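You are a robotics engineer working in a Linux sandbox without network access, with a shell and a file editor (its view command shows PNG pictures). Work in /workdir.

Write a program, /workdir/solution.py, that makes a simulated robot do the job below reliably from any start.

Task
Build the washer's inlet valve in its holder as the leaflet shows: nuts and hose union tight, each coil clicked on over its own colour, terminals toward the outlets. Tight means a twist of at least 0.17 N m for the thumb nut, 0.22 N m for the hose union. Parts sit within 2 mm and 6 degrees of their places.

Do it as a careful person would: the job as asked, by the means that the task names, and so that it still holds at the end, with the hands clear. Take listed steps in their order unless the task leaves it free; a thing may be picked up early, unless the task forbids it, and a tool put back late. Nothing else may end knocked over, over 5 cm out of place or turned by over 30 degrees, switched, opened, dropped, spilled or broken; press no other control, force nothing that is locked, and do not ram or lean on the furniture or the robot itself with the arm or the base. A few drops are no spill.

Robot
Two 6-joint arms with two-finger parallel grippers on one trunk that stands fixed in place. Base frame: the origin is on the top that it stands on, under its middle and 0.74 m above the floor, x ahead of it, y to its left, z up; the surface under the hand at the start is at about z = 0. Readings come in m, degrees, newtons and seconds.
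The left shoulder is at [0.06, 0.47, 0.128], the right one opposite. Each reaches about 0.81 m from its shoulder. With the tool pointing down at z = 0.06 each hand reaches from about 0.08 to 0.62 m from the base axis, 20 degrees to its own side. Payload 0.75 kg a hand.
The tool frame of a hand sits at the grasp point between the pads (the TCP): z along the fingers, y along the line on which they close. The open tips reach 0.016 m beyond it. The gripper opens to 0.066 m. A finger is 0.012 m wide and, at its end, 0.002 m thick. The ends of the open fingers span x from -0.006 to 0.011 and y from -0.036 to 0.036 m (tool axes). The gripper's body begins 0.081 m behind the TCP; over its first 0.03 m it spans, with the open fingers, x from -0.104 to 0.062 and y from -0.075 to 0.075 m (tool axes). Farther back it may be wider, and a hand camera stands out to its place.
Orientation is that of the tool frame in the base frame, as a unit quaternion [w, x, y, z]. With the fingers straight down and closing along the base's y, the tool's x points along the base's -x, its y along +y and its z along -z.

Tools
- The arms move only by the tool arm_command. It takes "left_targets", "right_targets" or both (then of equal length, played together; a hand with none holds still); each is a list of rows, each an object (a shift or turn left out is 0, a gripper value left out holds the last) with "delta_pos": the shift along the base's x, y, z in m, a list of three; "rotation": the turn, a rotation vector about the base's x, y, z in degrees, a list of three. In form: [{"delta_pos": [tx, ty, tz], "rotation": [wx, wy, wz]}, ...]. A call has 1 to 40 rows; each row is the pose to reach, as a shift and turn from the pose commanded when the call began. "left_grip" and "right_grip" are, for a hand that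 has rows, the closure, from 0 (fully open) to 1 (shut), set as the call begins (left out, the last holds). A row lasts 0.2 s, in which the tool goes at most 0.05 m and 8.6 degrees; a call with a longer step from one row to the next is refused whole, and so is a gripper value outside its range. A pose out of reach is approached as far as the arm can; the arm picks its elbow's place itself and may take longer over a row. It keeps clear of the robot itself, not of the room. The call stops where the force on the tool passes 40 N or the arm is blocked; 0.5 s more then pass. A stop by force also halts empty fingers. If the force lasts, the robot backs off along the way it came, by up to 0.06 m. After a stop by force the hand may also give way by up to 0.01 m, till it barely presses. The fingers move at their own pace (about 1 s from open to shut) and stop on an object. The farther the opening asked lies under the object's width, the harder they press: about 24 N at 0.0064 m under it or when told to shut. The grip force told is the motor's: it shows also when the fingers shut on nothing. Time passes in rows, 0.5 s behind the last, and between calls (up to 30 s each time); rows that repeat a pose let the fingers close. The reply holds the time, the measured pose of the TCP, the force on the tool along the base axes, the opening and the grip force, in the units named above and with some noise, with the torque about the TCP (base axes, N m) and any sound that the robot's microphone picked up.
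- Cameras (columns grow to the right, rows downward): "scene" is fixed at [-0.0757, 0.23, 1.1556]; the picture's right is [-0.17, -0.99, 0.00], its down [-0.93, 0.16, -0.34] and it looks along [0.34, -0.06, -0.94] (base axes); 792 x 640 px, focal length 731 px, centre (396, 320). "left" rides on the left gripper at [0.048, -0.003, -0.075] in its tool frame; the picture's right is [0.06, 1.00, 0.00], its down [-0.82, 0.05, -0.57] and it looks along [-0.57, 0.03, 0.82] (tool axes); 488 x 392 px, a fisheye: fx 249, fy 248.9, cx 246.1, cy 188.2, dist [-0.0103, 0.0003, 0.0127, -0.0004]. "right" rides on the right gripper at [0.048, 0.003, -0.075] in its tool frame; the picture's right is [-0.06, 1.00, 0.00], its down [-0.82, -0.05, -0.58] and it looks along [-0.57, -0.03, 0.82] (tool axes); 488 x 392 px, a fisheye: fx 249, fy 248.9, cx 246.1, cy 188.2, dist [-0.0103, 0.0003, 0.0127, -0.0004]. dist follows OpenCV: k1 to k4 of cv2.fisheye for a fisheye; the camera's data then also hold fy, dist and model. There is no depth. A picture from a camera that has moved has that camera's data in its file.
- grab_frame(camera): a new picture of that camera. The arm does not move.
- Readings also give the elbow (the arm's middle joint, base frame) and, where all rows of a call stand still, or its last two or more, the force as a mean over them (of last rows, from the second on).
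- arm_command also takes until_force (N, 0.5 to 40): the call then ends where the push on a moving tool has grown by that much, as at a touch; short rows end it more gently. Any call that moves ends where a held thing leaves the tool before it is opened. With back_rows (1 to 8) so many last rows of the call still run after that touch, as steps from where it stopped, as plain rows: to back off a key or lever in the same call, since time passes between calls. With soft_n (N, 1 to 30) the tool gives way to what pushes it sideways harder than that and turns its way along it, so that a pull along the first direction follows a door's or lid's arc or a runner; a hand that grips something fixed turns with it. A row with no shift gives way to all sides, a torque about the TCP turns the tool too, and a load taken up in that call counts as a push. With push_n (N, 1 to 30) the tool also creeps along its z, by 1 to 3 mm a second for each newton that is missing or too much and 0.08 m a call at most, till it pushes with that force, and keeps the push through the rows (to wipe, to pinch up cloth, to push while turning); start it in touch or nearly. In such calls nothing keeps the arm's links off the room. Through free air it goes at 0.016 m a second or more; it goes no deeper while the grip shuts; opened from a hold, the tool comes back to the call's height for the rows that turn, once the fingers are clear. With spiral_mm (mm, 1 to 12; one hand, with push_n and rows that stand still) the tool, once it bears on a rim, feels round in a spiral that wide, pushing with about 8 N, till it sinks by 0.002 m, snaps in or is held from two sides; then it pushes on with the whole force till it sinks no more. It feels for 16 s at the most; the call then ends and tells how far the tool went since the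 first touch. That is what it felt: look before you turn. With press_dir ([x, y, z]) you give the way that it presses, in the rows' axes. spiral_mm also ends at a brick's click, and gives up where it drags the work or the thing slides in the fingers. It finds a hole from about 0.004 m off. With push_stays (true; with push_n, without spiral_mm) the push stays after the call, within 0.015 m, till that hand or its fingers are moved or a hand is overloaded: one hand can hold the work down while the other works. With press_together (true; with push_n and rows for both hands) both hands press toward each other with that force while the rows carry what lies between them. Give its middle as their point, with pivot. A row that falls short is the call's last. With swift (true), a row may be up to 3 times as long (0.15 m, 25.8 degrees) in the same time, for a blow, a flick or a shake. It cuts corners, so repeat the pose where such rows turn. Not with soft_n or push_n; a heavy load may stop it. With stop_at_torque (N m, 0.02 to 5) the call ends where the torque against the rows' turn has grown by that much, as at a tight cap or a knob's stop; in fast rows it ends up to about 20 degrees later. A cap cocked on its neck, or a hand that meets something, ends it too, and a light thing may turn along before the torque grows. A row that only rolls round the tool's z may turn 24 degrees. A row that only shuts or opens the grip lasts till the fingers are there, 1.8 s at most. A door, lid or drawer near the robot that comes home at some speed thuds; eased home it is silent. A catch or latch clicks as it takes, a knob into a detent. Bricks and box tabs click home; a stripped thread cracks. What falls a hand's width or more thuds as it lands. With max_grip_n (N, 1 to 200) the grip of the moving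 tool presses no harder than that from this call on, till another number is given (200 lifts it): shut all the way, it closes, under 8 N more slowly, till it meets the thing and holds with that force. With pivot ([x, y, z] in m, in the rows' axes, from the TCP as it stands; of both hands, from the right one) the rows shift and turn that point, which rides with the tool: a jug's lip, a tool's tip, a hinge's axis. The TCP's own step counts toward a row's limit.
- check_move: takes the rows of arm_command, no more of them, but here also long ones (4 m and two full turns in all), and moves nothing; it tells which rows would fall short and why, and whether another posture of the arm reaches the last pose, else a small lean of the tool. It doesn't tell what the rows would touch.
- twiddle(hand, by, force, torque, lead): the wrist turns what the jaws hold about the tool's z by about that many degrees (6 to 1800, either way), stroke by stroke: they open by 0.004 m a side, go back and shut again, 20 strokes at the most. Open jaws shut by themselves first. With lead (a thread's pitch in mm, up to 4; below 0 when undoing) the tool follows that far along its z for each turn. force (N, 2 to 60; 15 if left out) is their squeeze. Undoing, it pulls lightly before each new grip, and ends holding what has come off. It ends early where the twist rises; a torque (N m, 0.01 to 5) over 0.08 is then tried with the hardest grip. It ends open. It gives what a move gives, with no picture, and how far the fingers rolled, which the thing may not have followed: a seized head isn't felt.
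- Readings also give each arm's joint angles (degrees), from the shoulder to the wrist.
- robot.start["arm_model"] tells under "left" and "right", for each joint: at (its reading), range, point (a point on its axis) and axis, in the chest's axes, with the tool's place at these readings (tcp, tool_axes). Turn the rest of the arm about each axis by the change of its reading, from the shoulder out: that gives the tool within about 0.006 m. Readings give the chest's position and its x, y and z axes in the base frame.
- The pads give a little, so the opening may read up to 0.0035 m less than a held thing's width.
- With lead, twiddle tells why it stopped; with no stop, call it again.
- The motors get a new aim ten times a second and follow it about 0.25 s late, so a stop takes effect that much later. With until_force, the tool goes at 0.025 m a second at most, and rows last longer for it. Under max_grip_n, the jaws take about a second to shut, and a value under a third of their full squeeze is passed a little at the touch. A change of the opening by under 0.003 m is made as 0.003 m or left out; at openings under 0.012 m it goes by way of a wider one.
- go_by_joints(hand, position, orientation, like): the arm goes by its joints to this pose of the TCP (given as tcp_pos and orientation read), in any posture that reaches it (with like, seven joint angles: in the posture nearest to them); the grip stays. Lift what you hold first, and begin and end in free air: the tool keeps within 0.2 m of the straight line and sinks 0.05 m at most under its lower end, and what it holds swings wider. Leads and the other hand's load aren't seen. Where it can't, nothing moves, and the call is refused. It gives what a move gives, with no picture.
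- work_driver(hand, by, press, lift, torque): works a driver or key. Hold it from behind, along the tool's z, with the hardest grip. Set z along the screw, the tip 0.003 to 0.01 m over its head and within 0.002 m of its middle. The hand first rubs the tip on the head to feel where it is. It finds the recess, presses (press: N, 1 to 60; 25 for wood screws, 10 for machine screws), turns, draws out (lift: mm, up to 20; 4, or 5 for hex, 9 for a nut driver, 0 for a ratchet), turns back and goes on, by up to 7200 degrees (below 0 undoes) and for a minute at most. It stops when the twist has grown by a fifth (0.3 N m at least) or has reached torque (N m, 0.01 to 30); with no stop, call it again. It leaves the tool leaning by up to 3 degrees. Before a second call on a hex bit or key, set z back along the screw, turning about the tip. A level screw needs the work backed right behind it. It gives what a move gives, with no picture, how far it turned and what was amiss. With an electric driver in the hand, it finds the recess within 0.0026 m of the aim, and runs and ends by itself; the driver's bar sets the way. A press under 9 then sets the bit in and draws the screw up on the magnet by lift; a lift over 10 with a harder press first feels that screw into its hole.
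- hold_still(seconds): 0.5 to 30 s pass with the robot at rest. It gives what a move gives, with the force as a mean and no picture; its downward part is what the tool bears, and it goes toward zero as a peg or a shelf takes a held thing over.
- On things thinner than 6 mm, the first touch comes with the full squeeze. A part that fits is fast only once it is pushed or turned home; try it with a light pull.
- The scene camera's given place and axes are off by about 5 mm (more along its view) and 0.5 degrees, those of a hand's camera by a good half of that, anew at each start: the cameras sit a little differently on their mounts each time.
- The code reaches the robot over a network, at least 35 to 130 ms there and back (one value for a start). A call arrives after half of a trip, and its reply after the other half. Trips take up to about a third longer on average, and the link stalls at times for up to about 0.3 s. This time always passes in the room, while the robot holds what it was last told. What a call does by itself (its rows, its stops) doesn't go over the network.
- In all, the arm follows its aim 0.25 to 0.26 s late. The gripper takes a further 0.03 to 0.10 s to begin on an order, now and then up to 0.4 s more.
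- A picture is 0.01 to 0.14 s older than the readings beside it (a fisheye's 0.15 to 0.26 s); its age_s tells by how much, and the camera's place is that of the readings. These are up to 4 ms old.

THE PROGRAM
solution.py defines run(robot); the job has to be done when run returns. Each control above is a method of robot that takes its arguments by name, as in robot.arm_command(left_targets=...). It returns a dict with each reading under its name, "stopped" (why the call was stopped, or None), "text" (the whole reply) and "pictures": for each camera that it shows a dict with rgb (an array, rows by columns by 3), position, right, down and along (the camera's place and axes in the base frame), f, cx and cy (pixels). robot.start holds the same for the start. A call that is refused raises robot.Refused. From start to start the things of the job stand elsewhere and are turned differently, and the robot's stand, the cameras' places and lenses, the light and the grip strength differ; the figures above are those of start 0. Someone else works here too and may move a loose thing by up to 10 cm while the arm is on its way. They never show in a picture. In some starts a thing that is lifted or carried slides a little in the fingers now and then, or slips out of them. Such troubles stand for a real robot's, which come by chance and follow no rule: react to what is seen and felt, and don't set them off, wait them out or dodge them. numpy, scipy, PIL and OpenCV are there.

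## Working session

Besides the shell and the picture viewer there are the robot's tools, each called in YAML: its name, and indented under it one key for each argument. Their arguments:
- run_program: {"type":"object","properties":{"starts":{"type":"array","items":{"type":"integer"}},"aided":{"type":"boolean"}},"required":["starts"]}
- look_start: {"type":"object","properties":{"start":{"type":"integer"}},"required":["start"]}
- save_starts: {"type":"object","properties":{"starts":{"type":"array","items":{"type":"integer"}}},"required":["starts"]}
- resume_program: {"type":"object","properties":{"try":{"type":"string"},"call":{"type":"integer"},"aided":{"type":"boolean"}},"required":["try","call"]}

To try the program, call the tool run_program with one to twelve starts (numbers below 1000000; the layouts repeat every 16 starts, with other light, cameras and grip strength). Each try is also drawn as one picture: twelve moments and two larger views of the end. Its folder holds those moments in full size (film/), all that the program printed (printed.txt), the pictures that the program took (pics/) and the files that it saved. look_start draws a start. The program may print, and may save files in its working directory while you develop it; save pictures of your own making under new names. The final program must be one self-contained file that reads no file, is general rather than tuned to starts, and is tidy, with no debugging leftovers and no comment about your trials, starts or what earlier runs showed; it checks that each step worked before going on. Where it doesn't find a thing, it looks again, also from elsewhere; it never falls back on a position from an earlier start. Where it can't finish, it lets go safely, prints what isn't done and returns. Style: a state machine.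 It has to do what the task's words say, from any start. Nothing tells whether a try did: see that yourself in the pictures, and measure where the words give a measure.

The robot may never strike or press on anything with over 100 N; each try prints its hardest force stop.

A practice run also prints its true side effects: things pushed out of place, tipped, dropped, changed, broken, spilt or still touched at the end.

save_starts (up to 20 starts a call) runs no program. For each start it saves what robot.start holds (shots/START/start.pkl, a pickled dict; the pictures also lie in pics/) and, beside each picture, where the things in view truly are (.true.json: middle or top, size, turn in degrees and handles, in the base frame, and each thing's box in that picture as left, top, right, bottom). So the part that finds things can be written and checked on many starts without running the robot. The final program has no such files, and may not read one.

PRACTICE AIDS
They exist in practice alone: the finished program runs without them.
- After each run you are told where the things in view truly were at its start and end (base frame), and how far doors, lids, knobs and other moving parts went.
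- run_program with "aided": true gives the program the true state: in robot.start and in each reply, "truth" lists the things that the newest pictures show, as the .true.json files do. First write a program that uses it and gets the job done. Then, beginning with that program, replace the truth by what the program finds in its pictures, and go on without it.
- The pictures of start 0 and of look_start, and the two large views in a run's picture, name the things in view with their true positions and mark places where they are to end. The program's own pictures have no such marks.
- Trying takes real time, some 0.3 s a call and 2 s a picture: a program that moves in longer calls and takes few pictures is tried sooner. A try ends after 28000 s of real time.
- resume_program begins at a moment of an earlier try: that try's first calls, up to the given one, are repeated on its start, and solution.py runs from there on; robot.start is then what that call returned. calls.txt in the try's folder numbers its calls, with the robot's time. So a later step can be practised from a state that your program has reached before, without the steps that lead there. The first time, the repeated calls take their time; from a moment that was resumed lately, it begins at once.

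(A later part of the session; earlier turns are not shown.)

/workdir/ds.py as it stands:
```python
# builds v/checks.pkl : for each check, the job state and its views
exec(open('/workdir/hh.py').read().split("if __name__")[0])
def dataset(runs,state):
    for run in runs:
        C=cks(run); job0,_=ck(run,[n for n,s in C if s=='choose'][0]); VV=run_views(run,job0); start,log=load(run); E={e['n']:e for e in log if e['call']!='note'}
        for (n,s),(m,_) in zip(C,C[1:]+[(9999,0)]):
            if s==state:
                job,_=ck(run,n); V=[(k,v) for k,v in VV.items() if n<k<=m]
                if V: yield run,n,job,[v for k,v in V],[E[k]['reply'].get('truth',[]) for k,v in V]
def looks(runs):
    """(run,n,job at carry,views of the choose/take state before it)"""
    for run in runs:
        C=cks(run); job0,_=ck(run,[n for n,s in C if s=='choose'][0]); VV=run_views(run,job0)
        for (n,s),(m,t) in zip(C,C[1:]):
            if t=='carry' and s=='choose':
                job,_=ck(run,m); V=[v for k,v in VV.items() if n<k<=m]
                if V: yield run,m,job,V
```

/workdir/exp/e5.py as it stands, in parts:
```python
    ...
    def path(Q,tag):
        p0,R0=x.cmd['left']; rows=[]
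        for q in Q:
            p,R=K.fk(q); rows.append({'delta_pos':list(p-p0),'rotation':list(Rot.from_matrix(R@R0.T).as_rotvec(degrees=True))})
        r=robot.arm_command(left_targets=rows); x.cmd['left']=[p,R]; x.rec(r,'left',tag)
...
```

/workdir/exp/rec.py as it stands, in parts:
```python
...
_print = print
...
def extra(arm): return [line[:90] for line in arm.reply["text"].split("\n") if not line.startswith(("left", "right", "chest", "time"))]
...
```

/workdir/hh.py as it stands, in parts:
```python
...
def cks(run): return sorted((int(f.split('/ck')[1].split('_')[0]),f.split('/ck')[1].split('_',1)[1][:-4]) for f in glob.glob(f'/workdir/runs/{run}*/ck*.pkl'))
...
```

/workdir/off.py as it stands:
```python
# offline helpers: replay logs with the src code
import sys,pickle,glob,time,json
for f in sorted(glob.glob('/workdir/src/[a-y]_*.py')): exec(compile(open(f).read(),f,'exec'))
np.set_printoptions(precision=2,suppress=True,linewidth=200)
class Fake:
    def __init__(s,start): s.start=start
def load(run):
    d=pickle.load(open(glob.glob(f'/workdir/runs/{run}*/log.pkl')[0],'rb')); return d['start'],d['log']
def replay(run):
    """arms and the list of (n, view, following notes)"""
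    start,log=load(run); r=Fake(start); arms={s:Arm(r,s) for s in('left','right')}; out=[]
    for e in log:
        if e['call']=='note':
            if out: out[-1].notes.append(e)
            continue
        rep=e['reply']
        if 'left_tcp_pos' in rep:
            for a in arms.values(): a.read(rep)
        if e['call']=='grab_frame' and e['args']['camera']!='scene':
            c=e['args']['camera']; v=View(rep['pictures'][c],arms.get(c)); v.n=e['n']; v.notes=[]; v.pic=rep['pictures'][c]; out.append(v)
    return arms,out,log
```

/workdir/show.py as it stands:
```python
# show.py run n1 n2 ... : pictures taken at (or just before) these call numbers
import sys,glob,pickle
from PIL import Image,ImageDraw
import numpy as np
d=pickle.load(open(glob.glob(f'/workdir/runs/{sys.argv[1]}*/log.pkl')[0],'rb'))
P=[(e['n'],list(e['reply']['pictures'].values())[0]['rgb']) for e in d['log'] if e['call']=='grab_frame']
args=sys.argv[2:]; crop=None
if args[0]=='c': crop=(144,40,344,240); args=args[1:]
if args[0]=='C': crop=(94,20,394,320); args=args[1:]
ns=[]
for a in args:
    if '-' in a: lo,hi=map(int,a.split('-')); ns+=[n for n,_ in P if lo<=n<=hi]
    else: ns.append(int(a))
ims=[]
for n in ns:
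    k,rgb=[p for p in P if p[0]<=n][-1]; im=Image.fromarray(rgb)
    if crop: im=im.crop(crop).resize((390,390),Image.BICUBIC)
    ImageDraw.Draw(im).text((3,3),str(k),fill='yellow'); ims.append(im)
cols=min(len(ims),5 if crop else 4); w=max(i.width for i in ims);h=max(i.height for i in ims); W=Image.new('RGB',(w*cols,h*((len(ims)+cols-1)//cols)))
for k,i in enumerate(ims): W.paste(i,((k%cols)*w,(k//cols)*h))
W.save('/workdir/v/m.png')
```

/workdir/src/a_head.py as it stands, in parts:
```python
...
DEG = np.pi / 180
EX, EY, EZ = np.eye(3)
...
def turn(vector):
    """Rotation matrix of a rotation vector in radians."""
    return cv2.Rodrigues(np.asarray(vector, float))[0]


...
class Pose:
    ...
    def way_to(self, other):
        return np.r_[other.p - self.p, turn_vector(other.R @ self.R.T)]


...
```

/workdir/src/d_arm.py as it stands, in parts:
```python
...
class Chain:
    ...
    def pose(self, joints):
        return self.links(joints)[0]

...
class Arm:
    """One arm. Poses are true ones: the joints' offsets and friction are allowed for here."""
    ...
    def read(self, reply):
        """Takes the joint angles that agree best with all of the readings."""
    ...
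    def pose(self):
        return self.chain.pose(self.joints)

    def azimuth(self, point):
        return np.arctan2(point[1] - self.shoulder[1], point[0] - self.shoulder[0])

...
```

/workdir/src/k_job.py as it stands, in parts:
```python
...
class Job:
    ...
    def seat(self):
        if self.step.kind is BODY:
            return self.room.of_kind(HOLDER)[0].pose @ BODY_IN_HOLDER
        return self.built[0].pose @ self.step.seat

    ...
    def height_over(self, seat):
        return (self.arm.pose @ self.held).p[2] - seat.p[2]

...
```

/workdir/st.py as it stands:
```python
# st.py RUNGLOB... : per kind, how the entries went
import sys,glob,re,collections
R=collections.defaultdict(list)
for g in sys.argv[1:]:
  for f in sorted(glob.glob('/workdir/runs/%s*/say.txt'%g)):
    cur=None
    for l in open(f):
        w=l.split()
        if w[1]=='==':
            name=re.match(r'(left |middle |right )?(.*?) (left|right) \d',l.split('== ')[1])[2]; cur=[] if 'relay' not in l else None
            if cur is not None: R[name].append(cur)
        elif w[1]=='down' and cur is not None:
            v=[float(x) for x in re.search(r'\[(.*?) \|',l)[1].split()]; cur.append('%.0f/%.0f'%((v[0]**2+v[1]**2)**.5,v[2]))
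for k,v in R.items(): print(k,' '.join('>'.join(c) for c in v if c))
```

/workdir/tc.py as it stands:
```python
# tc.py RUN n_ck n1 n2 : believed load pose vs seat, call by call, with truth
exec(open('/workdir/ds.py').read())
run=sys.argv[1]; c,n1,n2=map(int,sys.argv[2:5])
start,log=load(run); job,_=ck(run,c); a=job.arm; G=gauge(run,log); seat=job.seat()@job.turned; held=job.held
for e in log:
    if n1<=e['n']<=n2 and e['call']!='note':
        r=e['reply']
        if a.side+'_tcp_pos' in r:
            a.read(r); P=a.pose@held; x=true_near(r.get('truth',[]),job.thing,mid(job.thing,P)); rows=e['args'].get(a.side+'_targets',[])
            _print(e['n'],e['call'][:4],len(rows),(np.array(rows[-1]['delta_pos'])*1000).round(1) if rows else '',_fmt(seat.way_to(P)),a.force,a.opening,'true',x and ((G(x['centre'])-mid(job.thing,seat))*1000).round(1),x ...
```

```bash
cd /workdir; rm -rf src_bak10; cp -r src src_bak10; for r in 41 54; do sed -n '/== strainer/,/== hose/p' runs/034_start$r/say.txt | grep -v "cand\|hover\| dip " | cut -c1-170; done; python3 st.py 034; python3 hh.py 034_start41 | grep "seal\|strain";  python3 hh.py 034_start54 | grep "seal\|strain"
```

```text
784/1406 == strainer left 1.53  r 0.15 0.48 lean 15.00 15.03 tilt 0.005519 0.09651
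788/1422 look strainer [211.5 470.7   0. ] y0.0 s0.55 [0.2 -0.0 0.0 | 0.0 -0.0 0.0]
793/1428 gripped 1 0.0108 32.90 0.56 True [0.0 0.1 0.0 | -0.0 -0.0 -0.0] [0.1 0.0 -0.3 | 0.0 -0.0 0.0]
797/1438 in hand 0.70 0.70 0.0108 [-0.5 0.0 0.9 | -0.0 -0.2 -0.0] [-0.5 0.0 0.9 | -0.0 -0.2 -0.0]
797/1438 body 0.78 [-0.7 -0.2 -0.0 | -0.0 -0.0 0.1]
816/1466 down [-0.9 0.9 0.9 | 0.1 0.1 0.0] [-3.9, 4.7, 0.6]
822/1474 placed 0.72 0.69 [-0.4 0.5 -1.4 | 0.8 -0.4 -0.0] [0.41 0.63 1.11]
822/1474 == seal right 1.96 relay r 0.34 0.54 lean 0.001434 0 tilt 0.001434 0
826/1485 look seal [ 144.4 -135.    21.9] y75.0 s0.65 [-0.2 3.0 -0.0 | 0.0 0.0 0.0]
832/1492 gripped 2 0.0232 9.20 0.71 True [-0.2 0.2 0.0 | 0.0 -0.0 -0.0] [-0.2 -0.0 0.1 | 0.0 -1.1 0.0]
836/1500 in hand 0.77 0.77 0.0232 [-0.3 -0.0 0.7 | 0.0 -0.4 0.0] [-0.3 -0.0 0.7 | 0.0 -0.4 0.0]
840/1507 down [0.2 -0.3 0.2 | -0.4 -0.1 1.4] [0.3, 0.4, 0.0]
845/1514 relayed seal [162.2  58.4  -0. ] y90.9 s0.83 [0.2 0.4 -0.0 | -0.0 -0.0 0.0]
845/1514 == seal left 1.71  r 0.42 0.48 lean 0.001847 0.09581 tilt 0.001847 0.09581
849/1527 look seal [162.6  58.6  -0. ] y-89.1 s0.80 [0.4 0.2 -0.0 | 0.0 -0.0 0.0]
853/1531 gripped 0 0.0213 2.30 0.67 True [0.2 -0.1 -0.0 | 0.0 0.0 -0.0] [-0.3 0.0 0.6 | 0.0 -0.6 0.0]
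857/1539 in hand 0.65 0.65 0.0213 [-0.1 0.1 0.6 | 0.0 1.0 0.0] [-0.1 0.1 0.6 | 0.0 1.0 0.0]
857/1539 body 0.73 [-0.3 0.4 -0.0 | 0.0 -0.0 -0.2]
864/1551 down [1.3 -1.3 5.8 | -0.4 -0.5 0.1] [-2.5, 3.5, 5.3]
870/1561 down [1.8 -1.9 6.5 | -0.5 -0.6 0.3] [-2.9, 2.7, 3.4]
879/1575 down [1.1 -0.9 6.4 | -0.5 -0.5 0.4] [2.0, -0.8, 3.1]
887/1588 down [1.1 -1.2 6.3 | -0.7 -0.1 0.7] [-2.0, 2.2, 7.6]
887/1588 !! seal: it does not go in
891/1593 in hand 0.14 0.41 0.0227 [-0.0 -0.0 0.3 | -0.0 0.3 0.0] [2.3 0.0 -0.5 | 0.0 21.6 -0.0]
891/1593 body 0.74 [0.4 0.1 -0.0 | 0.0 -0.0 -0.1]
898/1606 down [1.8 -3.6 6.1 | -0.8 -0.7 0.3] [-4.7, 6.8, 3.3]
908/1621 down [2.1 -1.0 5.8 | -0.8 -0.7 0.6] [1.1, -2.3, 4.9]
921/1640 down [0.6 -1.1 6.5 | -0.5 -0.2 0.6] [2.2, -4.6, 2.3]
931/1654 down [2.9 -3.7 6.0 | -0.4 -0.6 0.5] [-7.5, 8.5, 2.9]
931/1654 !! seal: it does not go in
935/1663 in hand 0.10 0.26 0.0227 [0.2 0.0 0.0 | 0.0 0.0 0.0] [1.9 -0.0 6.1 | 0.0 22.2 -0.0]
937/1667 down [-0.8 -1.4 -0.6 | 0.0 -0.3 0.2] [-2.6, 0.7, 1.1]
942/1674 relayed seal [402.8 394.6  -0. ] y0.0 s0.25 [0.8 0.6 -0.0 | -0.0 -0.0 0.0]
942/1674 !! seal: it is not where it was set down
957/1702 found seal [397.7 392.5  -0.1] y-0.0 s0.84
957/1702 == seal left 1.74  r 0.35 0.48 lean 0.002544 0.09425 tilt 0.002544 0.09425
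960/1710 look seal [397.7 392.6  -0.2] y-15.0 s0.81 [-0.0 0.1 -0.1 | 0.0 -0.0 0.0]
967/1719 gripped 3 0.0216 2.00 0.69 True [0.2 -0.1 -0.0 | -0.0 -0.0 -0.0] [-0.6 0.0 1.0 | 0.0 -1.6 -0.0]
971/1729 in hand 0.53 0.58 0.0216 [0.1 -0.0 -0.4 | -0.0 -0.2 -0.0] [-1.2 0.1 1.7 | 0.0 -12.0 0.0]
971/1729 body 0.55 [-0.1 -0.6 0.0 | 0.0 0.0 -0.1]
982/1746 down [0.3 -0.3 -0.9 | 0.1 -0.0 0.0] [-4.7, 6.2, 2.4]
988/1754 placed 0.70 0.57 [0.6 0.1 1.0 | 0.4 2.2 0.0] [1.77 0.68 0.34]
988/1754 == hose union right 0.39 relay r 0.39 0.55 lean 0.03331 0 tilt 0.03331 0
899/1615 == strainer left 1.22  r 0.18 0.46 lean 0.01043 0.06599 tilt 0.01043 0.06599
904/1631 look strainer [243.5 471.3   0. ] y-0.0 s0.50 [0.1 0.1 0.0 | 0.0 -0.0 -0.0]
908/1636 gripped 0 0.011 27.50 0.47 True [-0.1 -0.0 -0.0 | -0.0 -0.0 -0.0] [-0.2 -0.0 -0.1 | -0.0 -0.7 0.0]
912/1645 in hand 0.51 0.51 0.011 [-0.2 0.0 0.9 | 0.0 0.9 -0.0] [-0.2 0.0 0.9 | 0.0 0.9 -0.0]
912/1645 body 0.50 [0.3 -1.1 -0.0 | 0.0 -0.0 0.1]
931/1675 down [-0.1 -0.1 0.4 | -0.2 -0.2 1.1] [-0.7, 2.6, 3.3]
937/1682 placed 0.67 0.59 [0.0 0.4 -0.9 | 1.4 0.3 -0.0] [0.31 0.49 1.03]
937/1682 == seal right 2.03 relay r 0.21 0.47 lean 0.00184 8.538e-07 tilt 0.00184 8.538e-07
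941/1693 look seal [ 134.6 -271.    21.7] y60.0 s0.43 [-1.7 -1.7 0.0 | 0.0 -0.0 0.0]
945/1697 gripped 0 0.0232 15.00 0.67 True [-0.0 0.6 -0.0 | 0.0 -0.0 -0.0] [-0.4 0.0 0.5 | 0.0 -1.4 -0.0]
949/1705 in hand 0.72 0.72 0.023 [0.0 0.0 -0.1 | -0.0 0.1 -0.0] [0.0 0.0 -0.1 | -0.0 0.1 -0.0]
951/1709 down [0.6 0.8 -0.6 | 0.2 -0.0 0.5] [-0.4, 0.5, 5.7]
956/1716 relayed seal [126.4  -1.2  -0. ] y89.3 s0.84 [0.4 0.8 -0.0 | -0.0 -0.0 -0.0]
956/1716 == seal left 1.71  r 0.48 0.46 lean 0.001565 0.0632 tilt 0.001565 0.0632
960/1729 look seal [127.   -0.8  -0. ] y-90.7 s0.76 [0.6 0.4 -0.0 | 0.0 -0.0 0.0]
966/1736 gripped 2 0.0204 2.40 0.63 True [0.0 -0.5 -0.0 | 0.0 0.0 -0.0] [-0.2 0.0 0.4 | 0.0 -0.2 0.0]
970/1744 in hand 0.59 0.62 0.0204 [-0.2 0.0 0.9 | -0.0 1.8 -0.0] [-1.8 0.1 3.8 | 0.0 -12.0 0.0]
970/1744 body 0.59 [0.1 -0.4 -0.0 | 0.0 -0.0 0.0]
976/1755 down [1.5 -1.9 5.7 | -0.3 -0.0 0.4] [-4.6, 5.0, 1.9]
983/1766 down [0.9 -1.8 5.5 | -0.4 -0.2 0.6] [-2.5, 3.8, 2.5]
991/1779 down [1.5 -2.3 5.5 | -0.7 -0.5 1.0] [-2.6, 4.0, 1.0]
1001/1794 down [0.6 -1.8 3.8 | -0.4 -0.1 0.6] [-3.7, 8.0, 3.2]
1001/1794 !! seal: it does not go in
1005/1799 in hand 0.15 0.29 0.0228 [0.1 0.1 -0.1 | 0.0 -0.5 0.0] [2.3 0.0 -0.7 | -0.0 22.6 0.0]
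1005/1799 body 0.59 [-0.0 0.4 -0.0 | 0.0 -0.0 0.0]
1015/1816 down [0.4 -1.4 3.4 | -0.7 -0.1 0.3] [-2.4, 3.1, 4.5]
1026/1832 down [0.7 -0.1 3.0 | -0.6 -0.2 0.4] [0.1, -0.5, 4.8]
1034/1845 down [1.2 -1.8 3.0 | -0.8 -0.3 -0.0] [-2.1, 3.0, 4.5]
1040/1852 placed 0.22 0.34 [0.2 -0.2 4.4 | 1.0 0.0 0.0] [1.91 0.78 0.43]
1052/1876 placed 0.27 0.41 [-0.1 0.1 8.1 | -3.0 -1.8 0.0] [1.98 0.84 0.43]
1052/1876 !! seal: it does not sit right
1061/1890 tamped False [1.3 -1.8 7.9 | -0.5 -0.4 0.4]
1065/1895 placed 0.38 0.40 [-0.0 -0.1 0.3 | -0.2 -0.5 0.0] [1.81 0.74 0.38]
1065/1895 == hose union right 0.39 relay r 0.37 0.47 lean 0.06226 8.538e-07 tilt 0.06226 8.538e-07
valve body 1/-0 1/0 1/0 1/1
diaphragm 1/-1 1/-1 1/-0 2/-3 1/-1 1/-1 0/-1 1/-1 1/-0 1/-3 1/-0 1/1
plunger 0/-2 1/-2 1/-3 1/-2 1/-1 2/-1 1/-1 2/0 1/-3 2/0 3/14>2/-1 0/-2
guide tube 2/-2>1/-0 1/-2>0/-1 2/-3>1/-0 2/-4>1/-0 1/-1>1/-1 1/-6>0/-1 1/-2>1/-0 1/-1>1/-0 0/-1>0/-0 0/-4>0/1 2/-1>0/0 2/-1>1/-0
clamp plate 1/-6>2/21>2/21>1/21>1/1 3/-1>2/1 1/-3>0/1 2/-3>1/2
thumb nut 1/0 0/1 2/-1 1/1 1/-0 1/0 1/0 0/0
strainer 1/1 0/-0 1/-0 0/0
seal 2/6>3/6>1/6>2/6>4/6>2/6>1/6>5/6>2/-1 0/-1 1/-0 0/0 2/6>2/6>3/6>2/4>1/3>1/3>2/3
hose union 1/0 0/0 1/0 1/0
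coil 1/2 0/1 1/25>1/2 0/2 1/1 1/2 1/2 0/2 1/2 0/1 1/1 1/1
794 strainer     l [0.3 0.3 0.1] t0 [ 0.8  0.4 -0.3] t0 [ 0.9 -0.4  0. ] t0 
833 seal         r [ 0.3 -0.1 -0.6] t0 [-0.5 -0.4  0. ] t0 [-0.7 -0.2 -0.3] t0 
854 seal         l [-0.4 -0.7 -0.5] t0 [ 0.5 -0.2 -0.1] t0 [ 0.3 -0.3 -0.2] t0 
888 seal         l [ 0.3 -0.4 -1.1] t33 [ 0.6 -0.3 -1.9] t32 [ 0.3  0.2 -1.4] t32 
932 seal         l [ 0.3  0.1 -2.5] t39 [ 0.2 -0.7 -2.4] t39 [ 0.   0.3 -2.8] t39 
968 seal         l [-0.2  1.1 -0.7] t2 [ 0.5  0.9 -0.9] t2 [ 0.2  0.1 -0.1] t2 
909 strainer     l [-0.3  0.5  0. ] t1 [-0.2 -0.2 -0.1] t1 [-0.   0.2 -0.2] t0 
946 seal         r [ 0.4  0.  -0.8] t0 [ 0.2 -0.7 -0.4] t0 [-0.2 -0.6 -0.6] t0 
967 seal         l [ 0.2 -0.4 -0.6] t0 [-0.2 -0.5  0.1] t0 [-0.4  0.   0.3] t0 
1002 seal         l [ 0.7 -0.1 -3.4] t36 [ 0.3 -0.1 -4.5] t37 [ 1.1  0.1 -4.1] t37 
```

```bash
cd /workdir && python3 tc.py 034_start54 970 970 984; python3 - <<'E'
from off import *
start,log=load('034_start54'); last=None
for e in log:
    if e['call']!='note' and 1026<e['n']<1200:
        for t in e['reply'].get('truth',[]):
            if 'seal' in t['name'] and (t['centre'],t['tilt'])!=last: last=(t['centre'],t['tilt']); print(e['n'],last,end='; ')
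E
python3 show.py 034_start54 c 970 1005 1040 1046 1052 1065
```

```text
971 arm_ 6 [ 0.5 -0.9 -7.7] [0.5 -0.2 14.9 | -0.1 -0.1 0.2] [2.8, -4.3, 0.2] 0.0204 true [ 0.7 -0.  15.2] 0 -65.0 
972 arm_ 5 [ 0.1  0.4 -6.3] [0.0 0.2 11.6 | 0.5 0.2 0.2] [-3.6, 5.7, -0.6] 0.0204 true [-0.3 -0.  12.2] 1 -65.0 
973 arm_ 6 [-0.1 -0.4 -4.2] [1.2 -1.4 8.1 | -0.2 -0.2 0.2] [0.3, -0.9, 1.6] 0.0228 true [ 0.7 -1.  10.2] 18 -68.0 
974 arm_ 6 [ 0.  -0.1 -3.4] [1.4 -1.6 6.0 | -0.3 -0.4 0.3] [3.3, -4.7, 6.7] 0.0229 true [ 0.7 -1.   7.2] 36 -72.0 
975 arm_ 6 [ 0.  -0.  -2.2] [1.4 -1.9 5.7 | -0.6 -0.2 0.3] [-2.9, 2.8, 4.3] 0.0229 true [ 0.7 -1.   7.2] 36 -73.0 
976 arm_ 5 [ 1.2 -1.3  3. ] [1.5 -1.9 5.7 | -0.3 -0.0 0.4] [-4.6, 5.0, 1.9] 0.0229 true [ 1.7 -2.   7.2] 37 -73.0 
977 arm_ 5 [-1.3  1.5  6.8] [-0.2 0.4 7.1 | 0.4 0.1 0.1] [0.0, -1.0, -2.0] 0.0229 true [-0.3  1.   9.2] 37 -73.0 
978 arm_ 3 [ 0.3 -0.3  0.2] [0.1 0.2 7.2 | 0.3 0.0 0.0] [4.0, -5.2, 0.1] 0.0229 true [-0.3 -0.   9.2] 37 -73.0 
979 arm_ 5 [-0.3  0.5 -6.1] [0.0 0.3 6.5 | 0.4 0.1 0.0] [0.6, 0.4, 1.6] 0.0229 true [-0.3  1.   8.2] 37 -73.0 
980 arm_ 5 [-0.2  0.3 -3.6] [-0.1 0.3 5.9 | 0.7 0.1 -0.0] [-2.5, 2.6, 1.4] 0.0229 true [-0.3 -0.   8.2] 36 -73.0 
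981 arm_ 6 [ 0.4 -0.8  0.5] [0.8 -1.7 5.6 | -0.6 -0.3 0.2] [-0.6, 0.3, 4.8] 0.0229 true [ 0.7 -1.   7.2] 36 -74.0 
982 arm_ 5 [ 0.6 -1.2  2.9] [0.8 -1.8 5.6 | -0.5 -0.2 0.5] [-1.6, 1.7, 0.4] 0.0229 true [ 0.7 -1.   8.2] 36 -74.0 
983 arm_ 5 [-0.2  0.3 -3.7] [0.9 -1.8 5.5 | -0.4 -0.2 0.6] [-2.5, 3.8, 2.5] 0.0229 true [ 0.7 -2.   7.2] 36 -74.0 
984 arm_ 5 [-1.   2.  10.3] [-0.5 1.6 7.9 | 0.3 0.1 0.2] [1.7, -2.6, 0.4] 0.0228 true [-0.3  2.  10.2] 33 -74.0 
1027 ([0.3, 0.082, 0.072], 30); 1029 ([0.301, 0.082, 0.072], 30); 1030 ([0.301, 0.081, 0.071], 30); 1031 ([0.302, 0.081, 0.07], 30); 1032 ([0.302, 0.081, 0.069], 29); 1034 ([0.302, 0.08, 0.069], 29); 1036 ([0.302, 0.08, 0.07], 28); 1059 ([0.302, 0.08, 0.069], 27); 1062 ([0.301, 0.081, 0.069], 22); 1105 ([0.302, 0.081, 0.069], 22); 1107 ([0.302, 0.081, 0.068], 21); 1110 ([0.301, 0.081, 0.063], 0); 1111 ([0.302, 0.08, 0.063], 0); 1128 ([0.302, 0.081, 0.063], 0); 1136 ([0.301, 0.081, 0.063], 0); 1145 ([0.302, 0.081, 0.063], 0); 1147 ([0.301, 0.081, 0.064], 1); 1149 ([0.301, 0.081, 0.063], 0); 1158 ([0.301, 0.081, 0.062], 0); 1170 ([0.3, 0.081, 0.062], 0); 1171 ([0.301, 0.08, 0.062], 0); 
```

View /workdir/v/m.png

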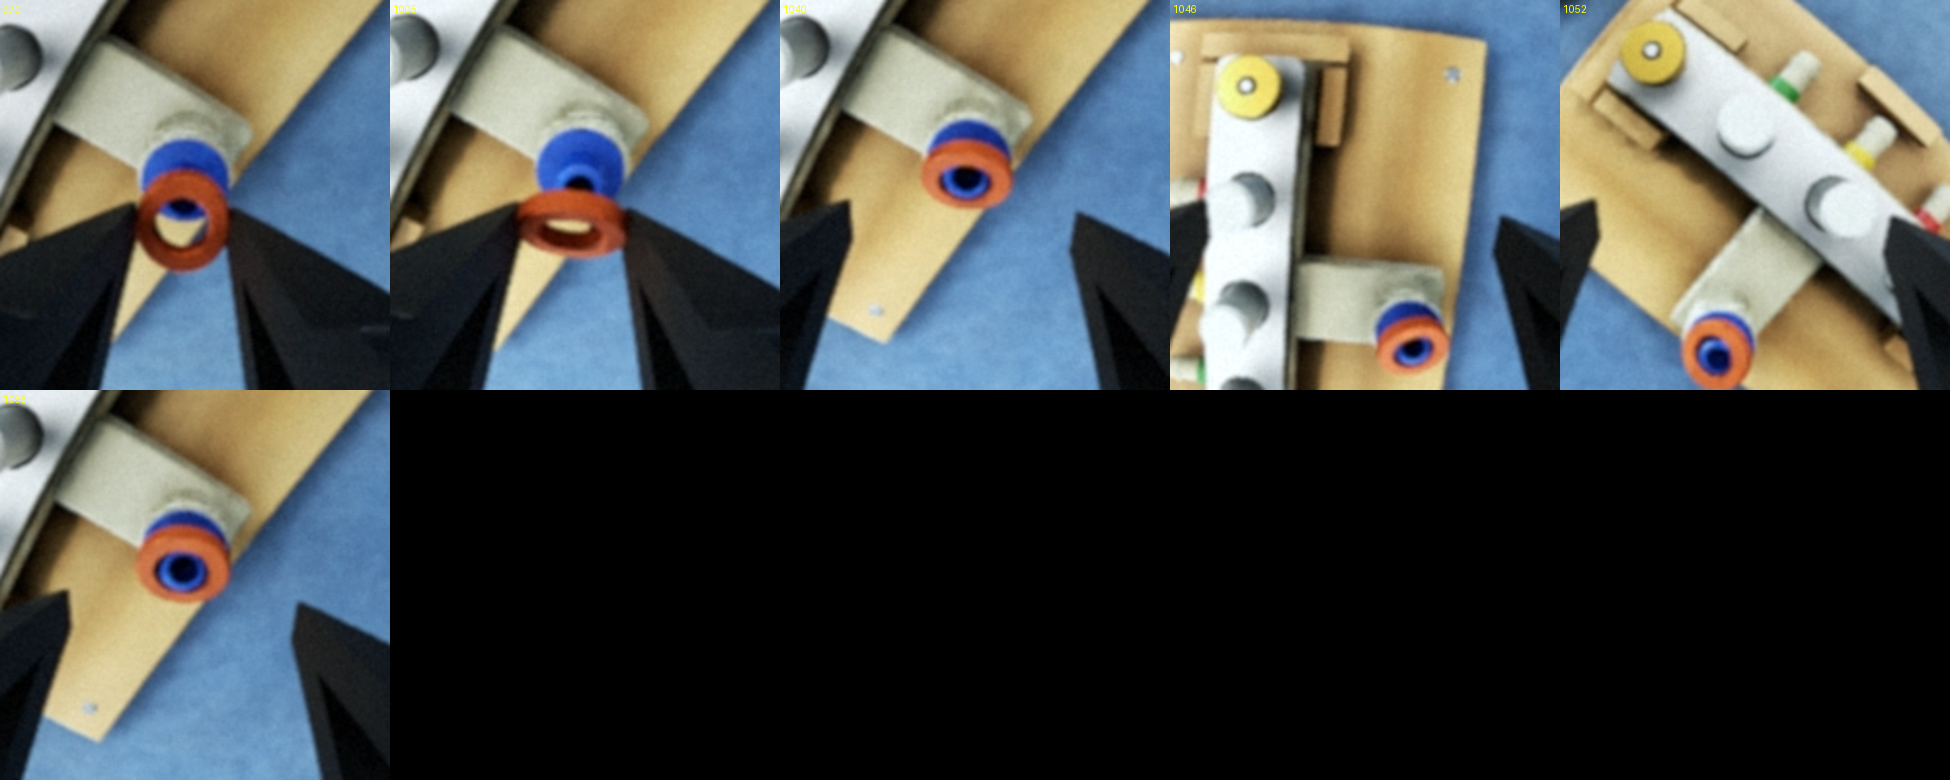

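```bash
cd /workdir && cat > rp.py <<'E'
# replay: run the job's states from a checkpoint against the logged replies
exec(open('/workdir/ds.py').read())
class End(BaseException): pass
class Fake:
    Refused=type('Refused',(Exception,),{})
    def __init__(s,log,n): s.it=iter([e for e in log if e['call']!='note' and e['n']>n]); s.n=n
    def __getattr__(s,name):
        def g(**k):
            e=next(s.it,None)
            if e is None or e['call']!=name: raise End
            s.n=REC.n=e['n']; s.last=e; return e['reply']
        return g
def replay(run,log,n,count=1):
    job,name=ck(run,n); f=Fake(log,n); job.robot=f
    for a in job.arms: a.robot=f
    state=getattr(job,name); globals()['JOB']=job
    try:
        for _ in range(count): state=state()
    except (End,Trouble): pass
    return job
say=lambda *a:0
E
cat > t.py <<'E'
exec(open('/workdir/rp.py').read())
import pickle
D=[]
_move=Arm.move; _plan=Arm.plan
def plan(s,g,p): s.path=_plan(s,g,p); return s.path
def move(s,*g,**k):
    j0=s.joints.copy(); e0=s.extra.copy(); a0=s.aim.copy(); _move(s,*g,**k)
    D.append(dict(run=run,n=REC.n,kind=JOB.thing.kind.name,side=s.side,free=k.get('free',True),pace=k.get('pace'),j0=j0,goal=s.path[-1],j1=s.joints.copy(),extra=e0,way=s.chain.pose(s.path[-1]).way_to(s.pose),az=s.azimuth(s.pose.p),force=s.force,h=JOB.height_over(JOB.seat()) if JOB.held else 0))
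Arm.plan=plan; Arm.move=move
for run in ['034_start41','034_start54','034_start42','034_start43']:
    start,log=load(run)
    for n,s in cks(run):
        if s=='put_in': replay(run,log,n)
    del log
pickle.dump(D,open('v/moves.pkl','wb'))
np.set_printoptions(precision=2,suppress=True,linewidth=200)
for side in ('left','right'):
  for pace in (.005,.004):
    S=[d for d in D if d['side']==side and d['pace']==pace and abs(d['way'][2])<.003 and (pace==.005 or d['h']>.006) and (d['goal']-d['j0'])[1]>0.3*DEG]
    E=np.degrees([d['j1']-d['goal'] for d in S]); C=np.degrees([d['goal']-d['j0'] for d in S]); W=np.array([turn(-d['az']*EZ)@d['way'][:3] for d in S])*1000
    _print(side,pace,len(S),'\n change',C.mean(0),C.std(0),'\n err',E.mean(0),E.std(0),'\n extra',np.degrees([d['extra'] for d in S]).mean(0),np.degrees([d['extra'] for d in S]).std(0),'\n radial,tang,z',W.mean(0),W.std(0))
E
time python3 t.py
```

```text
left 0.005 47 
 change [-0.05  0.63  0.56  0.03 -0.99 -0.15] [0.14 0.15 0.58 0.12 0.71 0.41] 
 err [ 0.   -0.04  0.05 -0.04  0.02  0.11] [0.07 0.17 0.21 0.11 0.2  0.27] 
 extra [-0.01  0.06  0.01  0.02  0.01 -0.01] [0.07 0.15 0.15 0.04 0.13 0.04] 
 radial,tang,z [-0.27  0.13  0.13] [0.94 0.42 0.87]
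left 0.004 20 
 change [-0.01  0.46  0.62 -0.05 -1.07  0.02] [0.06 0.12 0.26 0.14 0.38 0.24] 
 err [-0.01 -0.16  0.09  0.02  0.04  0.03] [0.07 0.17 0.17 0.12 0.18 0.21] 
 extra [-0.   -0.15  0.13  0.06  0.01 -0.31] [0.04 0.21 0.12 0.1  0.11 0.35] 
 radial,tang,z [-0.47 -0.02  0.74] [0.63 0.45 0.96]
right 0.005 13 
 change [-0.    0.59  0.77  0.01 -1.1   0.14] [0.1  0.22 0.41 0.08 0.24 0.24] 
 err [-0.02  0.07 -0.08  0.01  0.03  0.05] [0.06 0.19 0.29 0.08 0.27 0.18] 
 extra [-0.    0.14 -0.03 -0.01 -0.01  0.02] [0.01 0.13 0.23 0.01 0.15 0.07] 
 radial,tang,z [ 0.2  -0.14 -0.26] [1.03 0.4  1.01]
right 0.004 4 
 change [-0.01  0.42  0.65  0.08 -0.92  0.12] [0.05 0.07 0.14 0.02 0.09 0.09] 
 err [ 0.01 -0.27  0.17  0.03 -0.11 -0.18] [0.03 0.13 0.14 0.14 0.11 0.07] 
 extra [ 0.02 -0.14  0.09 -0.01  0.05  0.29] [0.02 0.17 0.08 0.02 0.05 0.2 ] 
 radial,tang,z [-0.17  0.1   1.65] [0.5  0.27 0.95]
real	0m3.073s
user	0m3.030s
sys	0m0.208s
```

```bash
cd /workdir && ls && wc -l src/*.py && cat mk.sh && cat exp/x.py
```

```text
__pycache__
an.py
an5.py
ba.py
ba10.pkl
cal0.pkl
cal10.pkl
ck.py
close.pkl
dev.py
ds.py
ed.py
ef.py
ef2.py
ef3.py
ef4.py
errfit.py
exp
fs.py
geo.py
gm.py
hh.py
ih.py
jobs
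kin.py
mk.sh
mont.py
mount0.pkl
off.py
pics
plot.py
rm.py
rp.py
runs
sc.py
sfm.py
sfm0.pkl
sfm1.pkl
shots
show.py
solution.py
src
src_bak10
src_bak7
src_bak8
src_bak9
st.py
start0
sv.py
t.py
t2.py
t3.py
t4.py
t5.py
t6.py
t7.py
t8.py
tc.py
tr.py
v
   77 src/a_head.py
  115 src/b_shapes.py
   77 src/c_view.py
  364 src/d_arm.py
  142 src/e_calib.py
  120 src/f_kinds.py
  161 src/g_see.py
  224 src/h_room.py
   52 src/i_steps.py
   61 src/j_find.py
  560 src/k_job.py
    4 src/z_run.py
 1957 total
#!/bin/bash
cd /workdir
if [ "$1" = final ]; then cat src/*.py | grep -v "# DEV" > solution.py; else (cat src/*.py | sed 's/^def run(robot)/def main(robot)/'; cat exp/rec.py "$@") > solution.py; fi
python3 -m py_compile solution.py
python3 -c "import runpy; runpy.run_path(\"solution.py\")"
Job.PATIENCE = 8
```

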